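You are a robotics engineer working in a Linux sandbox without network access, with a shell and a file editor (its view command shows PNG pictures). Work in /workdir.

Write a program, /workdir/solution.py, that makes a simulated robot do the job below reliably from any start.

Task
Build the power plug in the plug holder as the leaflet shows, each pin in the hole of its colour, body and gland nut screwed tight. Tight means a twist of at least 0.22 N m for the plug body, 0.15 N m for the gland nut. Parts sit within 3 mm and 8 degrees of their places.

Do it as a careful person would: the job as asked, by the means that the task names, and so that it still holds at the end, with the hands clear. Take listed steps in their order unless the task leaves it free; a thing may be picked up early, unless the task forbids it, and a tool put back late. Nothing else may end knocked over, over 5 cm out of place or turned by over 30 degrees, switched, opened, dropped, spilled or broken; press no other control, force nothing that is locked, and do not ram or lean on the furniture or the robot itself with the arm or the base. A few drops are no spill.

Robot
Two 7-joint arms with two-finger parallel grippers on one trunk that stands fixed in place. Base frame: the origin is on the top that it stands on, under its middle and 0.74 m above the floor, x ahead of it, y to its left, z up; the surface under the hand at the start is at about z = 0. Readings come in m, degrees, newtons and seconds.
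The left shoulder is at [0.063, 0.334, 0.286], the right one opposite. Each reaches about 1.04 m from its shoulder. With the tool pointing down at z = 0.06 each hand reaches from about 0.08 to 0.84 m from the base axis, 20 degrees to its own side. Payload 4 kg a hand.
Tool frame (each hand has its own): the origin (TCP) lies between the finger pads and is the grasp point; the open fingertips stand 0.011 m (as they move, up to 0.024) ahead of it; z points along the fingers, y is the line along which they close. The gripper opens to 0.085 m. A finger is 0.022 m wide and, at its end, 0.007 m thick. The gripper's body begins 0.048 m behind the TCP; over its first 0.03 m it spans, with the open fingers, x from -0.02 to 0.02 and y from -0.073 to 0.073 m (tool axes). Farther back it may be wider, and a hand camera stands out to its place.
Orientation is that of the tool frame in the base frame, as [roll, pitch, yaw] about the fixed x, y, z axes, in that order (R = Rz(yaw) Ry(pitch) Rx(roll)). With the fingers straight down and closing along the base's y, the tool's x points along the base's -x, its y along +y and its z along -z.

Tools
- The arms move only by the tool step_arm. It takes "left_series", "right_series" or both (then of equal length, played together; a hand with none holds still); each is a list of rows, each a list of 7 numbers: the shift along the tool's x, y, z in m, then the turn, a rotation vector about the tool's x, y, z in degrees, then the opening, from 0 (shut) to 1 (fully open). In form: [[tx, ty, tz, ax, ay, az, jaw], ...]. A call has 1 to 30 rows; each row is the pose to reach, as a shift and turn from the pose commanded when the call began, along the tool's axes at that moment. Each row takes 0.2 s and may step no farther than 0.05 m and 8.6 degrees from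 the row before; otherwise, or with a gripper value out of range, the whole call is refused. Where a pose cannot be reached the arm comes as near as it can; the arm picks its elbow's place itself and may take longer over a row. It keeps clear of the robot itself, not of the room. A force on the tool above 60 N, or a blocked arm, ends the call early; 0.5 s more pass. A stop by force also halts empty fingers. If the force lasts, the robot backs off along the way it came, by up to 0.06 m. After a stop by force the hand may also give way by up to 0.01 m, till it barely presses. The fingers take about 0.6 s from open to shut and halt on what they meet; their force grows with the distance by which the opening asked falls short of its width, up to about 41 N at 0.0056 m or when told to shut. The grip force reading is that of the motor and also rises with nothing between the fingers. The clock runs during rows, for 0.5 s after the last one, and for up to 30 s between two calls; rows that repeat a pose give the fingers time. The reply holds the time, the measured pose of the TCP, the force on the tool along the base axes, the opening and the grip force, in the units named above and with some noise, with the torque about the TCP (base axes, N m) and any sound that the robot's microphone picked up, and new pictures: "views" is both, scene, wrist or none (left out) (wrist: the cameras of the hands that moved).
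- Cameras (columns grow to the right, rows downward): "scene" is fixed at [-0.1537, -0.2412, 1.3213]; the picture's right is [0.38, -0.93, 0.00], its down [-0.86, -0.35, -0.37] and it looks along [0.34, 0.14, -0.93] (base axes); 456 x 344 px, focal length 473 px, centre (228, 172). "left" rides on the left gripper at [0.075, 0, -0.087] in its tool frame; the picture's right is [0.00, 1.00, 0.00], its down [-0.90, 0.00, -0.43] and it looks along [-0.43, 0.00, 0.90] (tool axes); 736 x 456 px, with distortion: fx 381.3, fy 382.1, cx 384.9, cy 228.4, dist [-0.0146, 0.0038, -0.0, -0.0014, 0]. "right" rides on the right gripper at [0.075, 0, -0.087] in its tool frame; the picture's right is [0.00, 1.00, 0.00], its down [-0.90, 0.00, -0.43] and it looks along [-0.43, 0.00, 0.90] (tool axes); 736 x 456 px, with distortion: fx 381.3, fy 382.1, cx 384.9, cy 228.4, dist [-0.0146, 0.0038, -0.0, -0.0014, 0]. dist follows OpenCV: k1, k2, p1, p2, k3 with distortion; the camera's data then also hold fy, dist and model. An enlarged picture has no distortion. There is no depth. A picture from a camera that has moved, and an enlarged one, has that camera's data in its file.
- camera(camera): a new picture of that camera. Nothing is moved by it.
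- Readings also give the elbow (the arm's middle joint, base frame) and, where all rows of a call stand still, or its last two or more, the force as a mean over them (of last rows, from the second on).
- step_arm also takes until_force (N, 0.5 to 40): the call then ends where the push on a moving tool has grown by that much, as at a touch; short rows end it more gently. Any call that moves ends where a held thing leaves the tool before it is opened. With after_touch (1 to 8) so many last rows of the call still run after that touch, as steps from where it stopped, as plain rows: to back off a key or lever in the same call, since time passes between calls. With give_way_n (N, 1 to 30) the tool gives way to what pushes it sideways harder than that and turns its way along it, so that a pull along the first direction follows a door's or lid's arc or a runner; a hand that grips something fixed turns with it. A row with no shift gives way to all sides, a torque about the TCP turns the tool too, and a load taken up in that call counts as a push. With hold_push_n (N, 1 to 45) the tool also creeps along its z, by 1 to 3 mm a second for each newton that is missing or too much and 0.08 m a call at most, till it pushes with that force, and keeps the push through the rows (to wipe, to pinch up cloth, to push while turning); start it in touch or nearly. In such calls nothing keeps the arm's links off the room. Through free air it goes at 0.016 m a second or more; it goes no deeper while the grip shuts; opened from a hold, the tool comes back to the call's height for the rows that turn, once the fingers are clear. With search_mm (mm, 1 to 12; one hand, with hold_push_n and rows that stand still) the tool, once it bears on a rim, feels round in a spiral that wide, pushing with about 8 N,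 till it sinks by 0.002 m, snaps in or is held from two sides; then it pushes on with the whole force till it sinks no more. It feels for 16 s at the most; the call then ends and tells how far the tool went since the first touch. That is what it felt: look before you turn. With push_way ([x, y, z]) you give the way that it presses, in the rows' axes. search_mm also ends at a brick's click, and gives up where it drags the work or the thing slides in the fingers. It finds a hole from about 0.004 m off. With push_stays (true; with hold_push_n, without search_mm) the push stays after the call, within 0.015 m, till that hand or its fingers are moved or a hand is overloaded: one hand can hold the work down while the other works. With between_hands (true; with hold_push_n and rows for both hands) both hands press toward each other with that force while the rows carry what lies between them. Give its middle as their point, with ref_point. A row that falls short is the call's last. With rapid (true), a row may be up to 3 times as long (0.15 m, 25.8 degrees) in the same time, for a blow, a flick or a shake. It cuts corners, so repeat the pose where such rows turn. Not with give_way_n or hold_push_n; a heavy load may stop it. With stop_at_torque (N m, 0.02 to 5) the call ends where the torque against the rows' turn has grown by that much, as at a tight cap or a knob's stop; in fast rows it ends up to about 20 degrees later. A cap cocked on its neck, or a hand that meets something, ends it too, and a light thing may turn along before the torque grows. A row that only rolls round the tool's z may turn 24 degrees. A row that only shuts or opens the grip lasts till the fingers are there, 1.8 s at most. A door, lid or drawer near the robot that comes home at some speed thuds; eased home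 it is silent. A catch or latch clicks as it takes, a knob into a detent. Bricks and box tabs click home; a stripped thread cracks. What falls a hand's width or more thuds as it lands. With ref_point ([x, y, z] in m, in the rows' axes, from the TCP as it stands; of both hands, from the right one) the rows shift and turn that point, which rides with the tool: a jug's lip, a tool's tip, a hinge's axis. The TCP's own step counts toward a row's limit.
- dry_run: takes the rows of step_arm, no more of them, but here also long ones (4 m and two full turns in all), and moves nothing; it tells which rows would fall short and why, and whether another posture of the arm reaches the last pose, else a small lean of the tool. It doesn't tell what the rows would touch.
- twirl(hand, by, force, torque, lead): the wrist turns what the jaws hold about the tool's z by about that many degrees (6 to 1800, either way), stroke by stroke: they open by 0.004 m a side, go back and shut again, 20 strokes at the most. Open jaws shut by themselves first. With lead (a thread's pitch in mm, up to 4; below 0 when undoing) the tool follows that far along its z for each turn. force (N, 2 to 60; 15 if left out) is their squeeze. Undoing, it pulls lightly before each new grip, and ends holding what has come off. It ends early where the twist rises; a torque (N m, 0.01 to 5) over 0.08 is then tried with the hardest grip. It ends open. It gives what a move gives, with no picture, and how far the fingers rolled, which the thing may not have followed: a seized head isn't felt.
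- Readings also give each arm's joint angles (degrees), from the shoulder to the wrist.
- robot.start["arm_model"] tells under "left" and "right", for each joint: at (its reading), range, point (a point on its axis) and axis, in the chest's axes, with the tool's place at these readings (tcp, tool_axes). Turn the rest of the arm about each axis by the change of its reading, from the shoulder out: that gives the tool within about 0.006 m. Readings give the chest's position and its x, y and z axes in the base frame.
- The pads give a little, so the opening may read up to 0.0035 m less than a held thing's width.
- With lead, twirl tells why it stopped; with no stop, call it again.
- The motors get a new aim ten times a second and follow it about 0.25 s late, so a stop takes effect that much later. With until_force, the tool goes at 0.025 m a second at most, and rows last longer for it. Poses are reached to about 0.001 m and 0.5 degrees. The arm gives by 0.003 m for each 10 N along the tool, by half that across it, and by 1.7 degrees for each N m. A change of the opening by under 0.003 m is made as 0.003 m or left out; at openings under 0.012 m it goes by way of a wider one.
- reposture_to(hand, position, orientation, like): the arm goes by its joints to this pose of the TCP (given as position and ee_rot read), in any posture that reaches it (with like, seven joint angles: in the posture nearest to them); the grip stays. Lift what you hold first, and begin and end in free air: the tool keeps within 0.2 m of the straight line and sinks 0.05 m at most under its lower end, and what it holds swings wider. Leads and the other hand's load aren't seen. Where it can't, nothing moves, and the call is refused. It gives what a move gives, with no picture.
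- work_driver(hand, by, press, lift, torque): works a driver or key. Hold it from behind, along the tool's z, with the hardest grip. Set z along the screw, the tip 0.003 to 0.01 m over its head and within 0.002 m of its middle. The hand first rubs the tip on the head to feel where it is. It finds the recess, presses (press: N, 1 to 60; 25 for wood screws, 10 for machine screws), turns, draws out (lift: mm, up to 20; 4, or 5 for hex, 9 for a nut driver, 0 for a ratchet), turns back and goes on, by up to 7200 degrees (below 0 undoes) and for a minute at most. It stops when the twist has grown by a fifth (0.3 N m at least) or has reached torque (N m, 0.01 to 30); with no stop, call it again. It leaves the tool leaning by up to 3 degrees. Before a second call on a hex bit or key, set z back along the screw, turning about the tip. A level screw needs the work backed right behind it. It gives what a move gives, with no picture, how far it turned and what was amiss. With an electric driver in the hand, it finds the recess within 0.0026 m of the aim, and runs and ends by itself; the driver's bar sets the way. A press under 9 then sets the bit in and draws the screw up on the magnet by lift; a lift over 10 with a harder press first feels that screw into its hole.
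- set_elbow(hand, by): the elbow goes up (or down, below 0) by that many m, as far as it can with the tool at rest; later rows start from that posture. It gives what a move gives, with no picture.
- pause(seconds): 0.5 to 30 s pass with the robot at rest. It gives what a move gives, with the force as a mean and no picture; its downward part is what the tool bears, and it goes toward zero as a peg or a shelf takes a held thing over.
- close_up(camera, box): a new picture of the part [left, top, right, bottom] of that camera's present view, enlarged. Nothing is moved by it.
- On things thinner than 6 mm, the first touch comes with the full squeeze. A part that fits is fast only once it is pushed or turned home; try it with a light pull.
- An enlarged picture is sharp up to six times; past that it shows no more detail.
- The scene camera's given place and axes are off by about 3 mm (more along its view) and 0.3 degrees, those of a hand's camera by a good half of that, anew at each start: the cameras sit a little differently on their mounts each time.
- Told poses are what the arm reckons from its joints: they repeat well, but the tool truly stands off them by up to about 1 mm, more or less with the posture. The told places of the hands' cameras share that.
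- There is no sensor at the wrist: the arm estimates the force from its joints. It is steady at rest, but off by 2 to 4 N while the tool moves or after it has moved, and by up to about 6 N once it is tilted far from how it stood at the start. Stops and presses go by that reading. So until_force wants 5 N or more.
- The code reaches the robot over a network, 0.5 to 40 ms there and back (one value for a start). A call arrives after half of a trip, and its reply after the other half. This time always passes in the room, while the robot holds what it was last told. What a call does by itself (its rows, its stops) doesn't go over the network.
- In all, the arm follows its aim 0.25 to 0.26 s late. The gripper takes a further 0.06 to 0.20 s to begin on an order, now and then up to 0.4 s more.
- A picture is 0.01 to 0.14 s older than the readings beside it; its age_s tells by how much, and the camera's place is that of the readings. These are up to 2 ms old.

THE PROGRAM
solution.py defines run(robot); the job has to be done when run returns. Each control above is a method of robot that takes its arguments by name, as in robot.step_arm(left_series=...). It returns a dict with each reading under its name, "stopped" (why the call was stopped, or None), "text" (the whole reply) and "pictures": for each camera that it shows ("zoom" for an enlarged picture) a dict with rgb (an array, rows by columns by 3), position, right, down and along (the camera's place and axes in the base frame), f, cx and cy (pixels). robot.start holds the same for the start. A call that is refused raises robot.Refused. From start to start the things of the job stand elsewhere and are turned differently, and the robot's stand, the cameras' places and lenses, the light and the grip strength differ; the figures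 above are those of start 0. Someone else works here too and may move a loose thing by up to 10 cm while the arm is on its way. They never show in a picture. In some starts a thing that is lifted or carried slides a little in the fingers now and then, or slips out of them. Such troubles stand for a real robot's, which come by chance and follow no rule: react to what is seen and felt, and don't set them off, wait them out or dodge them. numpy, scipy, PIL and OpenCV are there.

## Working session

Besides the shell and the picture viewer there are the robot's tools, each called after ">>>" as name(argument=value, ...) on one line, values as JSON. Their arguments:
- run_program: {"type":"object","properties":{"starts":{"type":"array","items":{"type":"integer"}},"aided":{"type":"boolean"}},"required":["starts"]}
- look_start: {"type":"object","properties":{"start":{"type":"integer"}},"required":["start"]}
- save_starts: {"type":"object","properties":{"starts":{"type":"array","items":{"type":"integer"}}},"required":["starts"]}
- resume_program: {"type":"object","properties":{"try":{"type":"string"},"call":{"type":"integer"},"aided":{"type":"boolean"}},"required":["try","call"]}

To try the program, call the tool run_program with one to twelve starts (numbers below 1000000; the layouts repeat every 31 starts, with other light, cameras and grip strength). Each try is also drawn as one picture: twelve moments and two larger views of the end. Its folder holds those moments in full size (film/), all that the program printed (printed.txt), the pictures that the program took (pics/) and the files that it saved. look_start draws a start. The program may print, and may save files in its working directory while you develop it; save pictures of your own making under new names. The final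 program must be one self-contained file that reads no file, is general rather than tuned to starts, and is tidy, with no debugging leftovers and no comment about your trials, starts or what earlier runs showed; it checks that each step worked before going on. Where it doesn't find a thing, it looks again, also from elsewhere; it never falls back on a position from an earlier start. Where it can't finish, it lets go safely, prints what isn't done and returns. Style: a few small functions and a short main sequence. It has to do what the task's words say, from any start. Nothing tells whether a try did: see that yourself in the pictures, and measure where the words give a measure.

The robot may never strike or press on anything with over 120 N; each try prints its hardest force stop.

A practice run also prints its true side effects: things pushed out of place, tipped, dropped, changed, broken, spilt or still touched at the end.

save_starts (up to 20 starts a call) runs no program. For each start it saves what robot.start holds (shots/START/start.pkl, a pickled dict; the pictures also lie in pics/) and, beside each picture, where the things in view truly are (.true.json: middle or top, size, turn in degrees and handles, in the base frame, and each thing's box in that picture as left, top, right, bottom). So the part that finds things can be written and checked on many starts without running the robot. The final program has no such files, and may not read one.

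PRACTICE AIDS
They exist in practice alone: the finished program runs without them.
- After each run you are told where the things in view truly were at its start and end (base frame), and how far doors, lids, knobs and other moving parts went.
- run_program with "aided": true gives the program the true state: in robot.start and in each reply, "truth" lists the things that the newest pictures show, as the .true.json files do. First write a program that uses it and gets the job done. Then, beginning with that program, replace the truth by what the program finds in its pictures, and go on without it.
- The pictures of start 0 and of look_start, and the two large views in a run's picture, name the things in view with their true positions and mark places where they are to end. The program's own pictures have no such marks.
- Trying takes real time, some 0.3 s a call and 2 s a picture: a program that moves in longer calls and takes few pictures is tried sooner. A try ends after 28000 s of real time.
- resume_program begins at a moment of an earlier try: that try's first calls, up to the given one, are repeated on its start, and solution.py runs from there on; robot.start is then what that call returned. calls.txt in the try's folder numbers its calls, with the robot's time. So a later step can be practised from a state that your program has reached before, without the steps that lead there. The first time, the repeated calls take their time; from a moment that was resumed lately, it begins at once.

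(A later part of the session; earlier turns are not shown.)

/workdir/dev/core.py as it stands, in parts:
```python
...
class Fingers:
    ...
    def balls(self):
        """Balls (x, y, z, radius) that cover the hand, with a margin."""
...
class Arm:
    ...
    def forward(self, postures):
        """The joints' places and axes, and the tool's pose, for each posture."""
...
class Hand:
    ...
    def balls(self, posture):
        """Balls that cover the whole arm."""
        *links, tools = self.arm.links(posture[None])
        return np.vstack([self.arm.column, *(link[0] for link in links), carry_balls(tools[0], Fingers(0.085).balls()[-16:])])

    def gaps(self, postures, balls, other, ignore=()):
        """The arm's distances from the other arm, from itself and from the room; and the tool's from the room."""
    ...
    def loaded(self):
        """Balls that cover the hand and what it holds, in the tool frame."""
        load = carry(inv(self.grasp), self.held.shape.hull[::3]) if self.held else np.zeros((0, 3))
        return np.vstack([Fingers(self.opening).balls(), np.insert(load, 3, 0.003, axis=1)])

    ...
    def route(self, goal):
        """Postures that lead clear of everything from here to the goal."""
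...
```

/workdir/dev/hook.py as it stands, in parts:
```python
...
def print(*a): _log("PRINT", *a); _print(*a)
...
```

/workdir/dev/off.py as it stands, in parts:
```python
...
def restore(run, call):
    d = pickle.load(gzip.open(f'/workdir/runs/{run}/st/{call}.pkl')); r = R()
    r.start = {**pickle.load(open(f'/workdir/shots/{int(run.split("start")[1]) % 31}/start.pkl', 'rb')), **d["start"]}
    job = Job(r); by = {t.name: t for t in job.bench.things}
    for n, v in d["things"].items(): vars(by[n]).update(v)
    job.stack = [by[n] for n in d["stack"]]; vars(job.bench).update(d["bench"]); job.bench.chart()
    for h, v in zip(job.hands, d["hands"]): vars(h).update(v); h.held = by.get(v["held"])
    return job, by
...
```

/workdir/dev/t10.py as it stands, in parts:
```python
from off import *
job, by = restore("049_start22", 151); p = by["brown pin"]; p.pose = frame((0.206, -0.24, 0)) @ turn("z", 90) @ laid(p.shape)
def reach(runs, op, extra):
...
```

```bash
cd /workdir; grep -H REFUSED runs/*/log.txt | sed 's/runs.//; s/.log.txt: *[0-9.]* #[0-9]* *REFUSED//' | cut -c1-230; grep -c "no clear route" runs/04[67]*/log.txt | grep -v ":0"; cd dev; cat > t9.py <<'EOF'
from off import *
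def put(h, q, jaw=0.085):
    h.reply = {**h.reply, f"{h.side}_joint angles": list(q), f"{h.side}_opening": jaw}
job, by = restore("050_start27", 593); L, Rr = job.hands
put(L, np.degrees(Hand.PARKED)); put(Rr, [131.6, -6.8, 20.6, 91.5, 27.4, 94.7, -89.0])
def show(h, goal):
    P = np.linspace(h.posture, goal, 11); a, t = h.gaps(P, h.loaded(), h.other.balls(h.other.posture), [h.held])
    print(np.c_[a[:, :2], a[:, 2:].min(1), a[:, 2:].argmin(1) / 1000, t.min(1), t.argmin(1) / 1000, h.arm.forward(P)[2][:, :3, 3]] * 1000)
show(Rr, Hand.PARKED)
try: print(np.degrees(Rr.route(Hand.PARKED)))
except Trouble as e: print(e)
job, by = restore("050_start6", 184); L, Rr = job.hands; by["brown pin"].pose = None
put(Rr, np.degrees(Hand.PARKED)); put(L, [138, 64, -31, 129, 59, 77, 156], 0.011)
show(L, np.radians(np.array([138, 64, -31, 129, 59, 77, 156]) - [51, -37, 47, 139, 0,0,0]))
print(np.degrees(L.arm.low), np.degrees(L.arm.high))
EOF
python3 t9.py
```

```text
038_start1 right from [69.6, 26.8, 1.9, 62.0, -24.7, 100.4, 109.6] [0.1107, 0.1398, 0.3889] to [79.0, 46.0, 7.0, 28.0, -16.0, 83.0, 23.0] [0.165, 0.39, 0.389] other [50.0, -27.0, -45.0, 49.0, 77.0, 115.0, -32.0]
038_start2 right from [69.7, 26.9, 2.2, 61.9, -25.0, 100.6, 109.4] [0.11, 0.1402, 0.3884] to [79.0, 46.0, 7.0, 28.0, -16.0, 83.0, 23.0] [0.165, 0.39, 0.389] other [49.0, -26.0, -45.0, 48.0, 76.0, 116.0, -32.0]
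038_start3 right from [68.9, 27.1, 0.5, 61.5, -24.1, 100.7, 109.1] [0.1105, 0.1402, 0.3887] to [79.0, 46.0, 7.0, 28.0, -16.0, 83.0, 23.0] [0.165, 0.39, 0.389] other [49.0, -26.0, -45.0, 48.0, 76.0, 116.0, -32.0]
039_start2 right from [68.9, 27.0, 0.6, 61.7, -24.2, 100.5, 109.3] [0.1102, 0.1395, 0.3888] to [79.0, 46.0, 7.0, 28.0, -16.0, 83.0, 23.0] [0.165, 0.39, 0.389] other [50.0, -26.0, -45.0, 49.0, 77.0, 115.0, -32.0]
039_start2 left from [45.5, 27.4, 4.4, 88.9, 120.2, -28.7, -38.6] [0.4864, -0.2231, 0.328] to [62.0, 29.0, 7.0, 88.0, 89.0, 18.0, -14.0] [0.545, -0.241, 0.378] other [49.0, -26.0, -45.0, 48.0, 76.0, 115.0, -32.0]
039_start2 left from [26.8, 25.7, -12.4, 107.3, 156.6, -59.0, 123.9] [0.2726, 0.0155, 0.1783] to [-18.0, 34.0, 11.0, 101.0, 148.0, -101.0, -19.0] [0.338, 0.294, 0.254] other [49.0, -26.0, -45.0, 48.0, 76.0, 115.0, -32.0]
039_start2 right from [43.4, 3.9, -33.5, 46.0, -2.4, 46.2, -48.3] [0.1979, 0.2162, 0.882] to [54.0, 15.0, -20.0, 61.0, -42.0, 12.0, -66.0] [0.262, 0.348, 0.812] other [50.0, -26.0, -45.0, 49.0, 77.0, 116.0, -33.0]
039_start2 right from [61.6, -0.2, 6.5, 111.1, 63.9, 14.4, 23.3] [0.4374, 0.0912, 0.4555] to [34.0, 0.0, 3.0, 113.0, 91.0, -30.0, -0.0] [0.436, 0.082, 0.478] other [50.0, -26.0, -45.0, 49.0, 77.0, 115.0, -33.0]
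039_start2 right from [61.6, -0.2, 6.5, 111.1, 63.9, 14.4, 23.3] [0.4374, 0.0912, 0.4555] to [33.0, 16.0, 4.0, 123.0, 85.0, -25.0, 5.0] [0.443, 0.036, 0.243] other [50.0, -26.0, -45.0, 49.0, 77.0, 115.0, -33.0]
039_start2 right from [62.8, -2.5, 7.3, 102.2, 38.7, 21.9, 49.8] [0.4366, 0.0917, 0.5154] to [47.0, 12.0, 4.0, 98.0, 69.0, -15.0, 20.0] [0.506, 0.182, 0.51] other [50.0, -26.0, -45.0, 49.0, 77.0, 115.0, -33.0]
039_start2 right from [63.4, -1.4, 7.8, 75.4, 19.5, 44.9, 71.9] [0.4369, 0.0921, 0.6555] to [44.0, 10.0, 7.0, 99.0, 57.0, -6.0, 15.0] [0.574, 0.095, 0.518] other [50.0, -26.0, -45.0, 49.0, 77.0, 115.0, -33.0]
039_start2 right from [62.8, 0.1, 4.9, 79.4, -18.8, 12.2, 61.3] [0.3693, 0.2068, 0.7582] to [65.0, 0.0, 5.0, 83.0, -58.0, -19.0, 51.0] [0.431, 0.145, 0.834] other [50.0, -26.0, -45.0, 49.0, 77.0, 115.0, -33.0]
039_start3 right from [68.9, 26.9, 0.5, 61.8, -24.1, 100.3, 109.0] [0.1105, 0.1402, 0.3885] to [79.0, 46.0, 7.0, 28.0, -16.0, 83.0, 23.0] [0.165, 0.39, 0.389] other [50.0, -26.0, -45.0, 49.0, 77.0, 116.0, -32.0]
039_start3 left from [34.5, -0.1, 4.3, 64.5, 28.4, 52.6, -17.8] [0.5912, 0.1554, 0.7287] to [18.0, 0.0, 5.0, 76.0, 65.0, 5.0, -18.0] [0.657, 0.21, 0.842] other [50.0, -27.0, -45.0, 49.0, 76.0, 115.0, -32.0]
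039_start4 right from [69.1, 27.0, 1.3, 61.7, -24.7, 100.6, 109.4] [0.1108, 0.1401, 0.3887] to [79.0, 46.0, 7.0, 28.0, -16.0, 83.0, 23.0] [0.165, 0.39, 0.389] other [50.0, -27.0, -45.0, 49.0, 77.0, 115.0, -33.0]
039_start4 right from [36.7, 19.7, -34.3, 131.6, 80.9, 29.2, 70.5] [0.3167, 0.0024, 0.1561] to [30.0, 27.0, -17.0, 130.0, 87.0, -15.0, 25.0] [0.289, 0.05, 0.12] other [35.0, -33.0, -31.0, 49.0, 53.0, 103.0, -26.0]
039_start4 right from [36.7, 19.7, -34.3, 131.6, 80.9, 29.2, 70.5] [0.3167, 0.0024, 0.1561] to [30.0, 30.0, -17.0, 120.0, 97.0, -20.0, 18.0] [0.33, 0.116, 0.147] other [35.0, -33.0, -31.0, 49.0, 53.0, 103.0, -26.0]
039_start4 right from [36.7, 19.7, -34.3, 131.6, 80.9, 29.2, 70.5] [0.3167, 0.0024, 0.1561] to [33.0, 30.0, -24.0, 115.0, 96.0, -7.0, 32.0] [0.34, 0.16, 0.17] other [35.0, -33.0, -31.0, 49.0, 53.0, 103.0, -26.0]
039_start4 right from [27.3, 11.3, -42.4, 125.8, 55.3, 31.9, 97.9] [0.3169, 0.0026, 0.2168] to [37.0, 23.0, -27.0, 113.0, 82.0, -9.0, 54.0] [0.29, 0.225, 0.267] other [35.0, -33.0, -31.0, 49.0, 53.0, 103.0, -26.0]
047_start11 left from [-30.6, 37.7, -0.3, 104.8, 4.9, 85.0, 3.6] [0.2389, 0.4636, 0.1607] to [-23.0, 38.0, -27.0, 95.0, -12.0, 96.0, 147.0] [0.322, 0.252, 0.241] other [48.0, -27.0, -43.0, 49.0, 72.0, 110.0, -31.0]
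047_start11 left from [-30.6, 37.7, -0.3, 104.8, 4.9, 85.0, 3.6] [0.2389, 0.4636, 0.1607] to [-38.0, 41.0, -30.0, 107.0, -11.0, 80.0, 147.0] [0.298, 0.284, 0.181] other [48.0, -27.0, -43.0, 49.0, 72.0, 110.0, -31.0]
047_start7 right from [73.9, 39.6, -4.7, 14.6, -0.2, 72.9, 19.9] [0.2402, 0.4174, 0.6083] to [74.0, 0.0, -4.0, 16.0, -2.0, 72.0, 20.0] [0.136, 0.057, 1.02] other [48.0, -27.0, -43.0, 50.0, 72.0, 110.0, -32.0]
050_start26 left from [-43.6, 14.0, -19.5, 112.3, 18.3, 59.9, 105.6] [0.3254, 0.5357, 0.21] to [-83.0, 23.0, -44.0, 136.0, -12.0, 64.0, 150.0] [0.176, 0.309, 0.188] other [47.0, -27.0, -43.0, 49.0, 72.0, 110.0, -31.0]
050_start26 left from [-24.1, 10.6, 5.0, 113.2, 14.2, 62.3, 25.0] [0.2999, 0.5392, 0.2247] to [-46.0, 16.0, 3.0, 138.0, -20.0, 69.0, -11.0] [0.175, 0.31, 0.188] other [48.0, -27.0, -43.0, 49.0, 72.0, 110.0, -31.0]
050_start26 left from [-34.7, 13.5, -13.9, 110.7, 19.4, 62.2, 109.1] [0.3371, 0.5295, 0.2216] to [-65.0, 22.0, -33.0, 133.0, -10.0, 68.0, 157.0] [0.167, 0.315, 0.188] other [48.0, -27.0, -43.0, 49.0, 72.0, 110.0, -32.0]
050_start26 right from [81.4, 69.7, 8.7, 23.1, -8.2, 87.3, -78.0] [0.1831, 0.3688, 0.1064] to [80.0, 72.0, 9.0, 7.0, -9.0, 101.0, -79.0] [0.183, 0.369, 0.167] other [48.0, -27.0, -43.0, 49.0, 73.0, 110.0, -31.0]
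050_start27 right from [131.6, -6.8, 20.6, 91.5, 27.4, 94.7, -89.0] [0.1006, -0.0265, 0.45] to [106.0, -32.0, -4.0, 102.0, 73.0, 84.0, -142.0] [0.278, -0.112, 0.685] other [47.0, -27.0, -43.0, 48.0, 72.0, 110.0, -31.0]
[[ 253.99  172.29   14.16   13.     68.11   35.    100.19  -26.41  450.08]
 [ 278.    187.96  -16.44   13.     99.5    35.    131.59  -22.4   495.51]
 [ 304.32  200.1   -29.58   13.    131.26   35.    161.82  -27.95  543.81]
 [ 307.4   203.3   -14.9    13.    126.22   33.    188.89  -43.31  593.83]
 [ 322.86  200.31    2.64   13.    119.71   35.    210.71  -68.07  644.18]
 [ 338.48  197.32   22.16   13.    116.7    35.    225.32 -101.1   693.41]
 [ 359.55  194.34   43.21   13.    121.3    35.    231.1  -140.61  740.05]
 [ 388.29  191.37   65.22   13.    123.76   33.    226.98 -184.22  782.73]
 [ 421.05  188.4    87.58   13.    124.42   33.    212.55 -229.25  820.29]
 [ 454.55  185.15  107.42   13.    126.16   33.    188.19 -272.84  851.82]
 [ 485.24  181.24  120.1    13.    129.13   33.    155.02 -312.28  876.74]]
no clear route for the right arm
[[ 349.31   81.04   68.97    5.     20.8     1.      3.41  119.18   43.09]
 [ 333.34  122.71   35.79   18.    -39.05   18.    -75.68  115.55  -14.13]
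 [ 290.78  205.74   14.54   18.    -80.19   18.   -155.68   94.32  -53.41]
 [ 248.4   237.65   -8.95    5.   -103.62   18.   -227.9    51.8   -76.09]
 [ 207.38  239.18  -34.32    5.   -112.56   18.   -282.64  -12.55  -85.27]
 [ 169.37  239.18  -56.6     5.   -111.78   18.   -310.43  -95.33  -85.5 ]
 [ 136.6   239.18  -63.2     5.   -108.01    1.   -303.7  -189.06  -82.12]
 [  82.93  239.18  -45.84    5.   -106.7     1.   -258.27 -282.72  -80.55]
 [   6.35  239.18  -24.5     4.   -111.94    1.   -174.71 -363.07  -85.44]
 [ -87.77  239.18   -3.26   18.   -126.87    1.    -58.92 -416.6   -99.96]
 [ -52.03  239.18  -30.17   18.   -152.55    1.     77.97 -431.72 -125.22]]
[-171. -122. -171.    4. -171.   25. -167.] [171. 122. 171. 143. 171. 114. 167.]
```

```bash
cd /workdir && wc -l src/* && cat dev/build.sh && cat src/1_geometry.py src/2_shapes.py
```

```text
   83 src/1_geometry.py
  145 src/2_shapes.py
  168 src/3_vision.py
  181 src/4_room.py
   75 src/5_finding.py
  238 src/6_hand.py
  569 src/7_job.py
 1459 total
cd /workdir; cat src/[1-6]*.py > dev/core.py
if [ -f src/7_job.py ]; then cat src/[1-7]*.py > dev/full.py; cat dev/full.py "$@" > solution.py; python3 -c "import solution"; fi
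"""Builds the power plug in its holder.

Every part is a turned shape of known outline. The hand cameras find the parts by colour and silhouette, and
measure them by fitting their edges. Each part is measured again in the fingers, together with the plug below it,
just before it goes in, and once more after it was let go.
"""
import copy
import itertools
import warnings
from dataclasses import dataclass
from functools import cached_property

import cv2
import numpy as np
from scipy.ndimage import binary_dilation, binary_fill_holes, binary_opening, distance_transform_edt, label
from scipy.optimize import linear_sum_assignment
from scipy.spatial import KDTree
from scipy.spatial.transform import Rotation, Slerp

inv = np.linalg.inv
warnings.filterwarnings("ignore", "Gimbal lock")


class Trouble(Exception):
    """A step did not work out."""


# ---------------------------------------------------------------- poses

def frame(position=(0, 0, 0), rotation=np.eye(3)):
    pose = np.eye(4)
    pose[:3, :3], pose[:3, 3] = rotation, position
    return pose


def turn(axes, degrees):
    return frame(rotation=Rotation.from_euler(axes, degrees, degrees=True).as_matrix())


def lift(z):
    return frame((0, 0, z))


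def pointing(yaw, lean):
    """Fingers down with the camera towards -x, leant about the closing line, then turned about the vertical."""
    return turn("yz", [180 - lean, yaw])


def carry(pose, points):
    return np.asarray(points) @ pose[:3, :3].T + pose[:3, 3]


def nudge(six, pivot=np.eye(4)):
    """The motion by a shift and a rotation vector, both in the axes of the pivot."""
    return pivot @ frame(six[:3], Rotation.from_rotvec(six[3:]).as_matrix()) @ inv(pivot)


def rotvec(pose):
    return Rotation.from_matrix(pose[..., :3, :3]).as_rotvec(degrees=True)


def tilt(pose):
    return np.degrees(np.arccos(np.clip(pose[2, 2], -1, 1)))


def heading(pose):
    return np.degrees(np.arctan2(pose[1, 0] - pose[0, 1], pose[0, 0] + pose[1, 1]))


def paced(poses, step):
    """Poses along the chain of the given ones, after its first, no more than the step and 8 degrees apart."""
    points, spins = poses[:, :3, 3], Rotation.from_matrix(poses[:, :3, :3])
    angles = np.degrees((spins[:-1].inv() * spins[1:]).magnitude())
    times = np.cumsum([0, *np.maximum(np.linalg.norm(np.diff(points, axis=0), axis=1) / step, angles / 8) + 1e-6])
    ticks = np.linspace(0, times[-1], int(np.ceil(times[-1])) + 1)[1:]
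    points = np.transpose([np.interp(ticks, times, values) for values in points.T])
    return np.array([frame(point, spin) for point, spin in zip(points, Slerp(times, spins)(ticks).as_matrix())])


def wrap(angle, period=360):
    return (angle + period / 2) % period - period / 2


# ---------------------------------------------------------------- the parts' shapes (mm, z up, keys towards +x)

def circle(r, z, x=0.0, y=0.0):
    """A circle as short pieces of edge."""
    angles = np.linspace(0, 2 * np.pi, int(np.clip(3 * r, 14, 60)), endpoint=False)[:, None] + [-0.01, 0.01]
    return np.stack([x + r * np.cos(angles), y + r * np.sin(angles), z + 0 * angles], -1)


def line(*corners):
    """A chain of lines as short pieces of edge."""
    pieces = []
    for a, b in itertools.pairwise(np.array(corners, float)):
        length = np.linalg.norm(b - a)
        count = int(np.clip(length / 1.2, 2, 24))
        pieces.append(a + (b - a) * ((np.arange(count)[:, None] + 0.5) / count + np.array([-0.1, 0.1]) / length)[..., None])
    return np.concatenate(pieces)


def mirrored(*corners):
    return np.concatenate([line(*corners), line(*corners) * [1, -1, 1]])


class Shape:
    """A turned shape.

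    outline: its section as (radius, height); corners given as lists show no rim.
    blocks: what it takes up, as (half length, half width, rounding, bottom, top).
    marks: further edges.  slot: half width and bottom of a cut through the wall."""

    def __init__(self, outline, blocks, marks=(), slot=(0, 0)):
        self.outline, self.blocks, self.slot = np.array(outline, float), np.array(blocks) / 1000, slot
        self.radius, self.height = self.blocks[:, 2].max(), self.blocks[:, 4].max()
        section = cv2.fillPoly(np.zeros((1000, 700), np.uint8), [np.int32(10 * self.outline + [0, 50])], 1)
        self.section = cv2.erode(section, np.ones((5, 5)))
        rims = [circle(*corner) for corner in outline if isinstance(corner, tuple)]
        self.fixed = np.concatenate([*(rim[~self.in_slot(rim[:, 0])] for rim in rims), *marks])
        rounds = circle(7, 0)[:, 0] / 7
        self.hulls = [np.vstack([r * rounds + np.sign(rounds) * [a, b, 0] + [0, 0, z] for z in ends]) for a, b, r, *ends in self.blocks]
        self.hull = np.vstack(self.hulls)

    def in_slot(self, mm):
        return (mm[..., 0] > 0) & (np.abs(mm[..., 1]) < self.slot[0]) & (mm[..., 2] > self.slot[1])

    def holds(self, points):
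        mm = 1000 * points
        row = np.clip(10 * mm[..., 2] + 50.5, 0, 999).astype(int)
        column = np.clip(10 * np.hypot(mm[..., 0], mm[..., 1]) + 0.5, 0, 699).astype(int)
        return (self.section[row, column] > 0) & ~self.in_slot(mm)

    def edges(self, eye):
        """Its rims and marks, and its flanks as they show from the eye, in m."""
        pieces = [self.fixed]
        away, bearing = 1000 * np.hypot(eye[0], eye[1]) + 1e-6, np.arctan2(eye[1], eye[0])
        for (r0, z0), (r1, z1) in itertools.pairwise(self.outline):
            cosine = (r0 + (r1 - r0) / (z1 - z0) * (1000 * eye[2] - z0)) / away if z1 - z0 > 2 else 1
            for angle in bearing + np.arccos(cosine) * np.array([-1, 1]) if abs(cosine) < 0.9 else ():
                pieces.append(line(*[(r * np.cos(angle), r * np.sin(angle), z) for r, z in ((r0, z0), (r1, z1))]))
        return np.concatenate(pieces) / 1000


class Rack(Shape):
    def holds(self, points):
        return block_gap(points, self.blocks[-1]) < -0.0003


class Pin(Shape):
    def __init__(self, shaft, length):
        head = [(6.7, -21), (6.7, -18.6), (5.5, -18.6), (5.5, -2), (4.05, 0), (2.75, 0)]
        super().__init__([[0, 0], [shaft / 2, 0], [shaft, 2], [shaft, length - 21], *((r, length + z) for r, z in head),
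                          [2.75, length - 8], [0, length - 8]],
                         [(0, 0, shaft, 0, length - 21), (0, 0, 6.7, length - 21, length - 18), (0, 0, 5.5, length - 18, length)])


class Fingers:
    """The fingers at an opening, in the tool frame (m)."""
    OPEN = 0.085

    def __init__(self, opening):
        self.half = opening / 2
        self.tip = np.sqrt(0.0565 ** 2 - (self.half - 0.0058) ** 2) - 0.0323

    def holds(self, points):
        x, y, back = np.abs(points[..., 0]), np.abs(points[..., 1]) - self.half, self.tip - points[..., 2]
        pad = (x < 0.0115) & (y > 0) & (y < np.where(back > 0.005, 0.014, 0.0075)) & (back > -0.0005)
        return pad | ((x < 0.02) & (back > 0.04) & (y > np.interp(points[..., 2], [-0.05, -0.02], [-self.half, 0])))

    def edges(self, eye):
        """The edges of the pads when fully open, as the hand's own camera sees them."""
        return np.concatenate([mirrored((11, 49.1, 5), (11, 49.1, -26.8), (11, 43.94, -26.8)),
                               mirrored((11, 43.94, 5), (11, 43.94, -26.8), (-11, 43.94, -26.8)),
                               mirrored((-11, 42.66, -26.8), (-11, 42.66, 5)),
                               mirrored((-6, 42.66, 10.6), (6, 42.66, 10.6)),
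                               mirrored((10, 43.7, 8.5), (10, 48.1, 8.5))]) / 1000

    def balls(self):
        """Balls (x, y, z, radius) that cover the hand, with a margin."""
        half, tip = self.half, self.tip
        side = [(x, half + y, tip - back, 0.0015) for x in (-0.0105, 0, 0.0105)
                for y, back in ((0.0005, 0.0015), (0.0065, 0.0015), (0.012, 0.008))]
        side += [(x, half + 0.007, tip - back, 0.008) for x in (-0.005, 0.005) for back in (0.016, 0.03)]
        side += [(0, half + 0.018, tip - 0.05, 0.023), (0, 0.6 * half + 0.032, -0.055, 0.022),
                 (0, 0.056, -0.075, 0.023), (0.05, 0.026, -0.146, 0.034)]
        middle = [(0, 0, -0.088, 0.042), (0, 0, -0.122, 0.048), (0.08, 0, -0.097, 0.027), (0.052, 0, -0.11, 0.02)]
        return np.array(side + [(x, -y, z, r) for x, y, z, r in side] + middle)


class Bare:
    """Only the edges of a shape: it hides nothing."""

    def __init__(self, shape):
        self.edges = shape.edges

    def holds(self, points):
        return np.zeros(points.shape[:-1], bool)


HOLES = [(15.15 * np.cos(a), 15.15 * np.sin(a)) for a in np.radians(72 * np.arange(5))]  # in the order of the colours
PIN_COLOURS = {"green": (25, 140, 55), "brown": (125, 70, 30), "black": (30, 32, 32), "grey": (140, 145, 148), "blue": (20, 85, 190)}
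SOCKETS = [frame((0, 0.038 * place, 0.0065)) for place in range(-2, 3)]

HOLDER = Shape([[29.85, 10], [38.2, 10], (38.2, 35), (30.9, 35), (29.85, 30.6), (29.85, 10)],
               [(44, 50, 6, 0, 10), (0, 0, 38.2, 0, 35)],
               [mirrored((44, 56, 10), (-44, 56, 10)), mirrored((50, 50, 10), (50, 0, 10)),
                mirrored((-50, 50, 10), (-50, 0, 10)), mirrored((36.9, 9.8, 35), (29.9, 7.9, 35)),
                mirrored((38.3, 0, 10), (38.3, 6.9, 10), (48.25, 6.9, 10), (48.25, 0, 10)),
                *(circle(4, 11.8, x, y) for x in (-40, 40) for y in (-46, 46))], slot=(10.5, 0))
RACK = Rack([[0, 0]], [(17, 112, 0, 0, 4), (13.5, 95, 0, 0, 36)], [mirrored((13.5, 0, 36), (13.5, 95, 36), (-13.5, 95, 36), (-13.5, 0, 36))])
SHELL = Shape([(24.9, 0), (28.8, 0), [28.8, 39], [29.55, 40.5], (29.55, 47), (25.7, 47), (25.7, 63.3), (25, 64), (23.8, 64),
               (23.1, 63.2), (23.1, 44), (20, 44), [20, 41], [24.9, 41]],
              [(0, 0, 29.5, 0, 47), (0, 0, 25.7, 0, 64)],
              [mirrored((24.9, 6.5, 47), (24.9, 6.5, 63.3), (22.4, 6.2, 63.9), (22.2, 6.2, 47))], slot=(7, 47.5))
CARRIER = Shape([[0, 0], [21.4, 0], (22.55, 1.2), (22.55, 30), [0, 30]], [(0, 0, 22.5, 0, 30)],
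                [*(circle(7.08, 30, *hole) for hole in HOLES), circle(5.55, 30, *HOLES[0]),
                 *(circle(4.53, 30, *hole) for hole in HOLES[1:]), circle(4.3, 0, *HOLES[0]),
                 *(circle(3.3, 0, *hole) for hole in HOLES[1:]), mirrored((22, 5.35, 30), (24.8, 5.35, 30), (24.8, 0, 30))])
PIN, EARTH_PIN = Pin(2.75, 83), Pin(3.8, 85)
RETAINER = Shape([[0, 0], (24.25, 0.2), (24.25, 11.6), [0, 11.6]], [(0, 0, 24.2, 0, 12)],
                 [circle(5.95, 11.4, *hole) for hole in HOLES])
RING = Shape([(26.1, 0.2), (29.45, 0.2), (29.45, 7.6), (26.1, 7.6)], [(0, 0, 29.5, 0, 8)])
BODY = Shape([(26.8, 0), (29.4, 0), (29.4, 42), (18.7, 62.5), [18.7, 64.5], [17.2, 64.5], (17.2, 78.8), (14.6, 78.8), [14.6, 60],
              [26.8, 40]], [(0, 0, 29.5, 0, 42), (0, 0, 24.5, 0, 52), (0, 0, 19.5, 0, 63), (0, 0, 17.3, 0, 79)])
CAGE = Shape([(11.85, 0), (14.1, 0), (14.1, 23.4), [13.4, 24], (12.9, 24), (11.85, 23)], [(0, 0, 14.1, 0, 24)])
GROMMET = Shape([[7, 0], [10.7, 0], (11.35, 0.7), [11.35, 16], (13.45, 16), (13.45, 24.3), [12.4, 25], [7.8, 25], (7.05, 24.2)],
                [(0, 0, 11.4, 0, 16), (0, 0, 13.5, 16, 25)])
NUT = Shape([[18, 0], (22.5, 0), (22.5, 28.4), (20.1, 33), (8.92, 33), (8.92, 28.5), [18, 28.5]], [(0, 0, 22.5, 0, 33)])
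```

```bash
cd /workdir && cat src/3_vision.py src/4_room.py
```

```text
# ---------------------------------------------------------------- measuring by edges

class Camera:
    """A pinhole camera with the lens of the picture."""

    def __init__(self, picture, pose):
        self.lens = np.array([[picture["f"], 0, picture["cx"]], [0, picture.get("fy", picture["f"]), picture["cy"]], [0, 0, 1.0]])
        self.lens[:2, 2] -= 0.5
        self.size, self.pose = np.array(picture["rgb"].shape[1::-1]), pose

    eye = property(lambda self: self.pose[:3, 3])

    def but(self, **changes):
        changed = copy.copy(self)
        vars(changed).update(changes)
        return changed

    def pixels(self, points):
        seen = (np.asarray(points) - self.eye) @ self.pose[:3, :3] @ self.lens.T
        return seen[..., :2] / np.maximum(seen[..., 2:], 1e-6)

    def at_height(self, pixels, z):
        rays = np.insert(np.asarray(pixels, float), 2, 1, axis=-1) @ inv(self.lens).T @ self.pose[:3, :3].T
        return self.eye + rays * ((z - self.eye[2]) / rays[..., 2:])

    def pixel_size(self, point):
        """In mm, at the point."""
        return 1000 * (point - self.eye) @ self.pose[:3, 2] / self.lens[0, 0]

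    def shows(self, pixels, border=2):
        return ((pixels >= border) & (pixels < self.size - border)).all(-1)


class View(Camera):
    """A picture together with its camera."""

    def __init__(self, picture, pose):
        super().__init__(picture, pose)
        self.rgb = np.ascontiguousarray(picture["rgb"])
        if "dist" in picture:
            self.rgb = cv2.undistort(self.rgb, self.lens, np.array(picture["dist"], float))
        tone = cv2.GaussianBlur(np.sqrt(self.rgb.astype(np.float32) / 255 + 0.01), (0, 0), 0.8)
        self.slopes = [cv2.Sobel(tone, cv2.CV_32F, i, 1 - i, scale=1 / 8) for i in (1, 0)]

    @cached_property
    def masks(self):
        """Where the picture shows the mat, and where each colour of the parts."""
        smooth = cv2.GaussianBlur(self.rgb.astype(np.float32) / 255, (0, 0), 0.5)
        hue, saturation, value = cv2.split(cv2.cvtColor(smooth, cv2.COLOR_RGB2HSV))
        teal = (hue > 138) & (hue < 182) & (saturation > 0.4) & (value > 0.15)
        tint, rich, bright = np.percentile([hue[teal], saturation[teal], value[teal]], 60, axis=1) if teal.any() else (160, 0.6, 0.5)
        pale, dark = saturation < 0.58 * rich, value < 0.5 * bright
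        mat = (np.abs(hue - tint) < 15) & ~pale & (value > 0.3 * bright)
        masks = {"mat": mat, "any": ~mat, "light": pale & ~dark, "black": dark, "yellow": ~pale & ~dark & (hue > 17) & (hue < 90),
                 "red": binary_dilation(~pale & (value > 0.3 * bright) & (np.abs(wrap(hue + 3)) < 20))}
        return {name: mask.astype(np.float32) for name, mask in masks.items()}

    @cached_property
    def maps(self):
        """At half size, how clearly an edge runs in each of twelve directions."""
        du, dv = (cv2.resize(slope, None, fx=0.5, fy=0.5, interpolation=cv2.INTER_AREA) for slope in self.slopes)
        power = [np.linalg.norm(du * np.cos(a) + dv * np.sin(a), axis=2) for a in np.arange(12) * np.pi / 12]
        clear = [np.maximum(power[i] - power[i - 6], 0) for i in range(12)]
        return np.stack([cv2.GaussianBlur(c / (c + 0.015), (0, 0), 1.0) for c in clear])

    def contrast(self, edges, offsets):
        """How sharply the colour changes across the edges, and not along them, so many pixels beside them."""
        pixels, normals = (values[:, None] for values in traces(self, edges))
        du, dv = (sample(slope, pixels + offsets[:, None] * normals) for slope in self.slopes)
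        across = np.linalg.norm(du * normals[..., :1] + dv * normals[..., 1:], axis=-1)
        along = np.linalg.norm(dv * normals[..., :1] - du * normals[..., 1:], axis=-1)
        return np.maximum(across - along, 0)


def sample(image, pixels):
    grid = pixels.reshape(-1, pixels.shape[-2], 2).astype(np.float32)
    return cv2.remap(image, grid, None, cv2.INTER_LINEAR).reshape(pixels.shape[:-1] + image.shape[2:])


def visible_edges(view, pieces, hiding=()):
    """The edges of the (shape, pose) pieces that neither they nor the hiding ones cover."""
    edges = np.concatenate([carry(pose, shape.edges(carry(inv(pose), view.eye))) for shape, pose in pieces])
    edges = edges[view.shows(view.pixels(edges[:, 0]))]
    rays = view.eye - edges[:, 0]
    steps = np.r_[0.0004:0.004:0.0006, 0.004:np.linalg.norm(rays, axis=1).max(initial=0) - 0.04:0.0016][:, None, None]
    probes = edges[:, 0] + steps * rays / np.linalg.norm(rays, axis=1, keepdims=True)
    free = np.ones(len(edges), bool)
    for shape, pose in [*pieces, *hiding]:
        free &= ~shape.holds(carry(inv(pose), probes)).any(0)
    return edges[free]


def traces(view, edges):
    """Where the edges lie in the picture, and their normals there."""
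    ends = view.pixels(edges)
    normals = (ends[:, 1] - ends[:, 0])[:, ::-1] * [1, -1]
    return ends.mean(1), normals / (np.linalg.norm(normals, axis=1, keepdims=True) + 1e-9)


def sway(view, points, pivot):
    """How the points move in the picture with each of the six motions about the pivot."""
    return np.stack([view.pixels(carry(nudge(six, pivot), points)) - view.pixels(points) for six in 1e-5 * np.eye(6)], -1) / 1e-5


def best_shift(view, edges, pivot, spread):
    """The motion, within the spread, whose shift in the picture lays the edges on most contrast."""
    pixels, normals = traces(view, edges)
    gain = sway(view, edges[:, 0], pivot).mean(0) * spread
    cover = gain @ gain.T + np.eye(2)
    wide, high = np.minimum(1.5 * np.sqrt(np.diag(cover)), 100).astype(int)
    maps = np.pad(view.maps, ((0, 0), (high, high + 1), (wide, wide + 1)))
    kinds = np.round(np.arctan2(normals[:, 1], normals[:, 0]) * 12 / np.pi).astype(int) % 12
    corners = np.round((pixels - 0.5) / 2).astype(int)
    votes = sum(maps[kind, v:v + 2 * high + 1, u:u + 2 * wide + 1] for kind, (u, v) in zip(kinds, corners))
    shifts = 2.0 * np.stack(np.meshgrid(np.arange(-wide, wide + 1), np.arange(-high, high + 1)), -1)
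    votes = votes * (1 - 0.02 * np.sum(shifts @ inv(cover) * shifts, -1))
    return spread * (gain.T @ np.linalg.solve(cover, shifts.reshape(-1, 2)[votes.argmax()]))


def fit(view, pieces, pivot, spread, hiding=()):
    """The share of the pieces' edges that the picture shows, and the motion that lays them there.

    The spread holds the doubt about the pose, in mm and degrees along the axes of the pivot."""
    spread, six = np.r_[np.array(spread[:3]) / 1000, np.radians(spread[3:])], np.zeros(6)
    for width in (None, 6, 4, 2.5, 1.5):
        edges = visible_edges(view, [(shape, nudge(six, pivot) @ pose) for shape, pose in pieces], hiding)
        if len(edges) < 20:
            return 0.0, np.eye(4)
        if width is None:
            six = best_shift(view, edges, pivot, spread * [1, 1, 1, 0, 0, 0])
            continue
        gain = np.einsum("ni,nij->nj", traces(view, edges)[1], sway(view, edges[:, 0], pivot)) * spread
        offsets, step = np.linspace(-3 * width, 3 * width, 31), np.zeros(6)
        contrast = view.contrast(edges, offsets)
        for _ in range(6):
            near = contrast ** 2 * np.exp(-0.5 * ((offsets - (gain @ step)[:, None]) / width) ** 2) + 1e-12
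            weight = near.max(1) / (near.max(1) + 0.015 ** 2) / width ** 2
            pull = gain.T @ (weight * (near @ offsets) / near.sum(1)) - 4 * six / (spread + 1e-12)
            step = np.linalg.solve(gain.T * weight @ gain + 4 * np.eye(6), pull)
        six = six + step * spread
    peak = contrast[:, 12:19].max(1)
    return np.mean(peak / (peak + 0.01) * (peak >= 0.8 * contrast[:, 5:26].max(1))), nudge(six, pivot)


def measure(view, shape, poses, spread, hiding=()):
    """The best score, and its pose, of a shape that is fitted from each of the poses."""
    fits = [fit(view, [(shape, pose)], pose @ lift(shape.height / 2), spread, hiding) for pose in poses]
    return best((score, motion @ pose) for (score, motion), pose in zip(fits, poses))


def likely_spins(view, shape, pose, hiding):
    """The few turns of the pose about its axis at which the picture shows most of the shape's edges."""
    poses = np.array([pose @ turn("z", angle) for angle in range(0, 360, 3)])
    peaks = [view.contrast(visible_edges(view, [(shape, pose)], hiding), np.arange(-4, 5)).max(1) for pose in poses]
    votes = np.array([np.sum(peak / (peak + 0.01) - 0.4) for peak in peaks])
    votes[(votes < np.roll(votes, 1)) | (votes < np.roll(votes, -1))] = -np.inf
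    return poses[np.argsort(-votes)[:3]]


def best(results):
    return max(results, key=lambda result: result[0])


def colour_costs(view, patches):
    """How unlike each of the five patches of points is to each pin colour."""
    seen = np.median(sample(view.rgb, view.pixels(patches)), axis=1)
    known = np.array(list(PIN_COLOURS.values()), float)
    return np.linalg.norm(seen[:, None] / seen.mean() - known / known.mean(), axis=2)

# ---------------------------------------------------------------- room to move

def corner_gap(a, b):
    """The distance from a corner, given those from its two sides; below zero inside."""
    return np.hypot(np.maximum(a, 0), np.maximum(b, 0)) + np.minimum(np.maximum(a, b), 0)


def block_gap(points, block):
    """The distance of the points from a block (half length, half width, rounding, bottom, top)."""
    length, width, rounding, bottom, top = block
    side = corner_gap(np.abs(points[..., 0]) - length, np.abs(points[..., 1]) - width) - rounding
    return corner_gap(side, np.maximum(bottom - points[..., 2], points[..., 2] - top))


def ball_gap(balls, others):
    """The least distance between two sets of balls (x, y, z, radius)."""
    balls, others = balls[..., :, None, :], others[..., None, :, :]
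    return (np.linalg.norm(balls[..., :3] - others[..., :3], axis=-1) - balls[..., 3] - others[..., 3]).min((-1, -2))


def carry_balls(poses, balls):
    centres = balls[:, :3] @ poses[..., :3, :3].swapaxes(-1, -2) + poses[..., None, :3, 3]
    return np.concatenate([centres, np.broadcast_to(balls[:, 3:], centres.shape[:-1] + (1,))], -1)


def rod(start, end, radius, count):
    return np.insert(np.linspace(start, end, count, axis=-2), 3, radius, axis=-1)


@dataclass(eq=False)
class Thing:
    name: str
    shape: Shape
    colour: str
    pose = None  # while it is not known
    mistaken = ()  # places where something else was taken for it

    centre = property(lambda self: carry(self.pose, (0, 0, self.shape.height / 2)))

    def gap(self, points):
        local = carry(inv(self.pose), points)
        return np.min([block_gap(local, block) for block in self.shape.blocks], 0)


class Bench:
    """What stands on the bench, as far as it has been seen."""
    CELL = 0.01
    GRID = np.stack(np.meshgrid(np.arange(-0.5, 1, CELL), np.arange(-1.1, 1.1, CELL), 0.0, indexing="ij"), -1)[:, :, 0]
    MAST = [(np.eye(4), (0, 0, 0.052, 0, 0.05)), (np.eye(4), (0, 0, 0.035, 0, 0.1)),
            (frame((-0.02, 0, 0)), (0.093, 0.028, 0, 0.085, 0.11)), (frame((0, 0, 0.1)) @ turn("y", -10.5), (0, 0, 0.026, 0, 0.75)),
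            (frame((-0.12, 0, 0)), (0.04, 0.09, 0.06, 0.8, 1.1))]
    HEIGHTS = (0.16, 0.28, 2.0)  # of what may stand at the stock's front, a little behind it, and far behind or beside the bench

    def __init__(self, things):
        self.things, self.feet = things, [np.zeros(3)]
        self.floor = 0.15  # nothing is known at first, so the arms stay high
        self.seen = self.mat = np.zeros(self.GRID.shape[:2], bool)
        self.fence_off(self.GRID[..., 0] > 0.4, -0.45, 0.5)

    def note(self, view):
        """Add what the view shows of the mat. The bench is the stretch of mat in front of the robot."""
        pixels = view.pixels(self.GRID)
        self.seen = self.seen | (view.shows(pixels) & (sample(view.masks["mat"], pixels) > 0.9))
        patches = label(binary_opening(self.seen))[0]
        front = patches[np.linalg.norm(self.GRID - [0.2, 0, 0], axis=-1) < 0.25]
        self.mat = binary_fill_holes(self.seen & binary_dilation(patches == np.bincount(front[front > 0], minlength=1).argmax()))

    def chart(self):
        """Fence off what is not mat, now that all things on it are known."""
        across, self.floor = self.GRID[..., 1][self.mat], 0
        self.fence_off(~binary_fill_holes(self.mat | self.covered()) & (self.GRID[..., 0] > 0.3), across.min(initial=0), across.max(initial=0))

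    def fence_off(self, stock, right, left):
        """Keep the arms from the stock's cells and all behind them, from the next bench, and from the shelf at the left."""
        x, y, stock = self.GRID[..., 0], self.GRID[..., 1], np.logical_or.accumulate(stock)
        front, behind, far = (np.pad(stock, ((cells, 0), (0, 0)))[:len(stock)] for cells in (0, 7, 18))
        front |= y < right - 0.05
        far |= (x > 0.05) & ((y < right - 0.25) | (y > left))
        self.fences = [self.CELL * (distance_transform_edt(~cells) - distance_transform_edt(cells)) for cells in (front, behind, far)]

    def cells(self, points):
        cell = np.round((points[..., :2] - self.GRID[0, 0, :2]) / self.CELL).astype(int)
        return tuple(np.moveaxis(np.clip(cell, 0, np.array(self.mat.shape) - 1), -1, 0))

    def others(self, ignore):
        return [thing for thing in self.things if thing.pose is not None and thing not in ignore]

    def covered(self, ignore=()):
        """The cells on which things stand, or the robot itself."""
        gaps = [thing.gap(self.GRID + [0, 0, thing.centre[2]]) for thing in self.others(ignore)]
        return np.min(gaps + [np.linalg.norm(self.GRID - foot, axis=-1) - 0.06 for foot in self.feet], 0) < 0.012

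    def room(self, points, ignore):
        """How far the mat is free round each point, but for the things to ignore."""
        return self.CELL * distance_transform_edt(self.mat & ~self.covered(ignore))[self.cells(points)]

    def detour(self, line, part):
        """The shifts that bend a line so that the part is carried round other things rather than over them."""
        share, pulls = np.linspace(0, 1, len(line))[:, None], np.array(list(itertools.product(np.arange(-3, 4) / 10, repeat=4)))[:, None]
        shifts = 3 * share * (1 - share) * (pulls[..., :2] * (1 - share) + pulls[..., 2:] * share)
        tolls = 1 + 20 * np.exp(-self.room(line + shifts, [part]) / 0.03)
        return shifts[np.sum(tolls * np.linalg.norm(np.gradient(line + shifts, axis=1), axis=2), 1).argmin()]

    def gap(self, balls, ignore=()):
        """The distance of each ball from whatever stands about, but for the things to ignore."""
        points, cells = balls[..., :3], self.cells(balls)
        gaps = np.min([corner_gap(fence[cells], points[..., 2] - top) for fence, top in zip(self.fences, self.HEIGHTS)], 0)
        for pose, block in self.MAST:
            gaps = np.minimum(gaps, block_gap(carry(inv(pose), points), block))
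        low = points[..., 2] - balls[..., 3] < 0.24
        near = gaps[low]
        for thing in self.others(ignore):
            near = np.minimum(near, thing.gap(points[low]))
        gaps[low] = near
        return np.minimum(gaps, points[..., 2] - self.floor) - balls[..., 3]


class Arm:
    """An arm's joints, from the robot's own model."""
    MARGINS = np.radians([4, 4, 4, 2, 4, 3, 8])

    def __init__(self, model, chest):
        self.at = np.radians(model["at"])
        self.low, self.high = np.radians(model["range"]).T + [self.MARGINS, -self.MARGINS]
        self.low[5] = np.radians(25)  # the wrist stays bent the same way
        self.points = np.array(model["point"]) + chest
        self.axes = np.array(model["axis"]) / np.linalg.norm(model["axis"], axis=1)[:, None]
        self.tool = frame(np.array(model["tcp"]) + chest, Rotation.from_matrix(np.array(model["tool_axes"]).T).as_matrix())
        self.base = self.points[0] * [1, 1, 0]
        self.column = np.vstack([rod(self.base + [0, 0, 0.02], self.base + [0, 0, 0.22], 0.05, 9),
                                 [*self.base[:2], self.points[1, 2], 0.068], [*(self.base + [-0.05, 0, 0.03]), 0.045]])
        low, high = self.low.copy(), self.high.copy()
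        low[1:3], high[2] = np.radians([-40, -25]), np.radians(25)
        self.stock = np.random.default_rng(0).uniform(low, high, (30000, 7))
        self.index = KDTree(self.traits(self.forward(self.stock)[2]))

    @staticmethod
    def traits(tools):
        return np.hstack([tools[:, :3, 3] - 0.31 * tools[:, :3, 2], 0.15 * tools[:, :3, 2], 0.08 * tools[:, :3, 0]])

    def forward(self, postures):
        """The joints' places and axes, and the tool's pose, for each posture."""
        spin, shift = np.tile(np.eye(3), (len(postures), 1, 1)), np.zeros((len(postures), 3))
        points, axes = [], []
        for point, axis, angles in zip(self.points, self.axes, (postures - self.at).T[..., None, None]):
            points.append(spin @ point + shift)
            axes.append(spin @ axis)
            cross = np.cross(np.eye(3), axis)
            spin = spin @ (np.eye(3) + np.sin(angles) * cross + (1 - np.cos(angles)) * (cross @ cross))
            shift = points[-1] - spin @ point
        tools = np.tile(np.eye(4), (len(postures), 1, 1))
        tools[:, :3, :3], tools[:, :3, 3] = spin @ self.tool[:3, :3], spin @ self.tool[:3, 3] + shift
        return np.stack(points, 1), np.stack(axes, 1), tools

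    def guesses(self, goals, count):
        """Postures with the elbow up that bring the tool near each goal."""
        return self.stock[self.index.query(self.traits(goals), count)[1]].reshape(-1, 7)

    def solve(self, goals, postures):
        """The postures near the given ones that reach the goals, and which of them do."""
        postures, left = postures.copy(), np.arange(len(goals))
        for _ in range(25):
            points, axes, tools = self.forward(postures[left])
            spins = Rotation.from_matrix(goals[left, :3, :3] @ tools[:, :3, :3].swapaxes(1, 2)).as_rotvec()
            miss = np.hstack([goals[left, :3, 3] - tools[:, :3, 3], 0.3 * spins])
            gain = np.concatenate([np.cross(axes, tools[:, None, :3, 3] - points), 0.3 * axes], 2)
            step = (gain @ np.linalg.solve(gain.swapaxes(1, 2) @ gain + 1e-4 * np.eye(6), miss[..., None]))[..., 0]
            step /= np.maximum(1, np.abs(step).max(1, keepdims=True) / 0.4)
            postures[left] = np.clip(postures[left] + step, self.low, self.high)
            left = left[np.linalg.norm(miss, axis=1) > 5e-4]
            if not len(left):
                break
        return postures, ~np.isin(np.arange(len(goals)), left)

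    def links(self, postures):
        """Balls that cover the upper arm, the forearm and the wrist; and the tool's poses."""
        points, _, tools = self.forward(postures)
        return (rod(points[:, 1], points[:, 3], 0.06, 9), rod(points[:, 3], points[:, 5], 0.055, 8)[:, 1:],
                rod(points[:, 5], tools[:, :3, 3] - 0.15 * tools[:, :3, 2], 0.048, 6)[:, 1:], tools)
```

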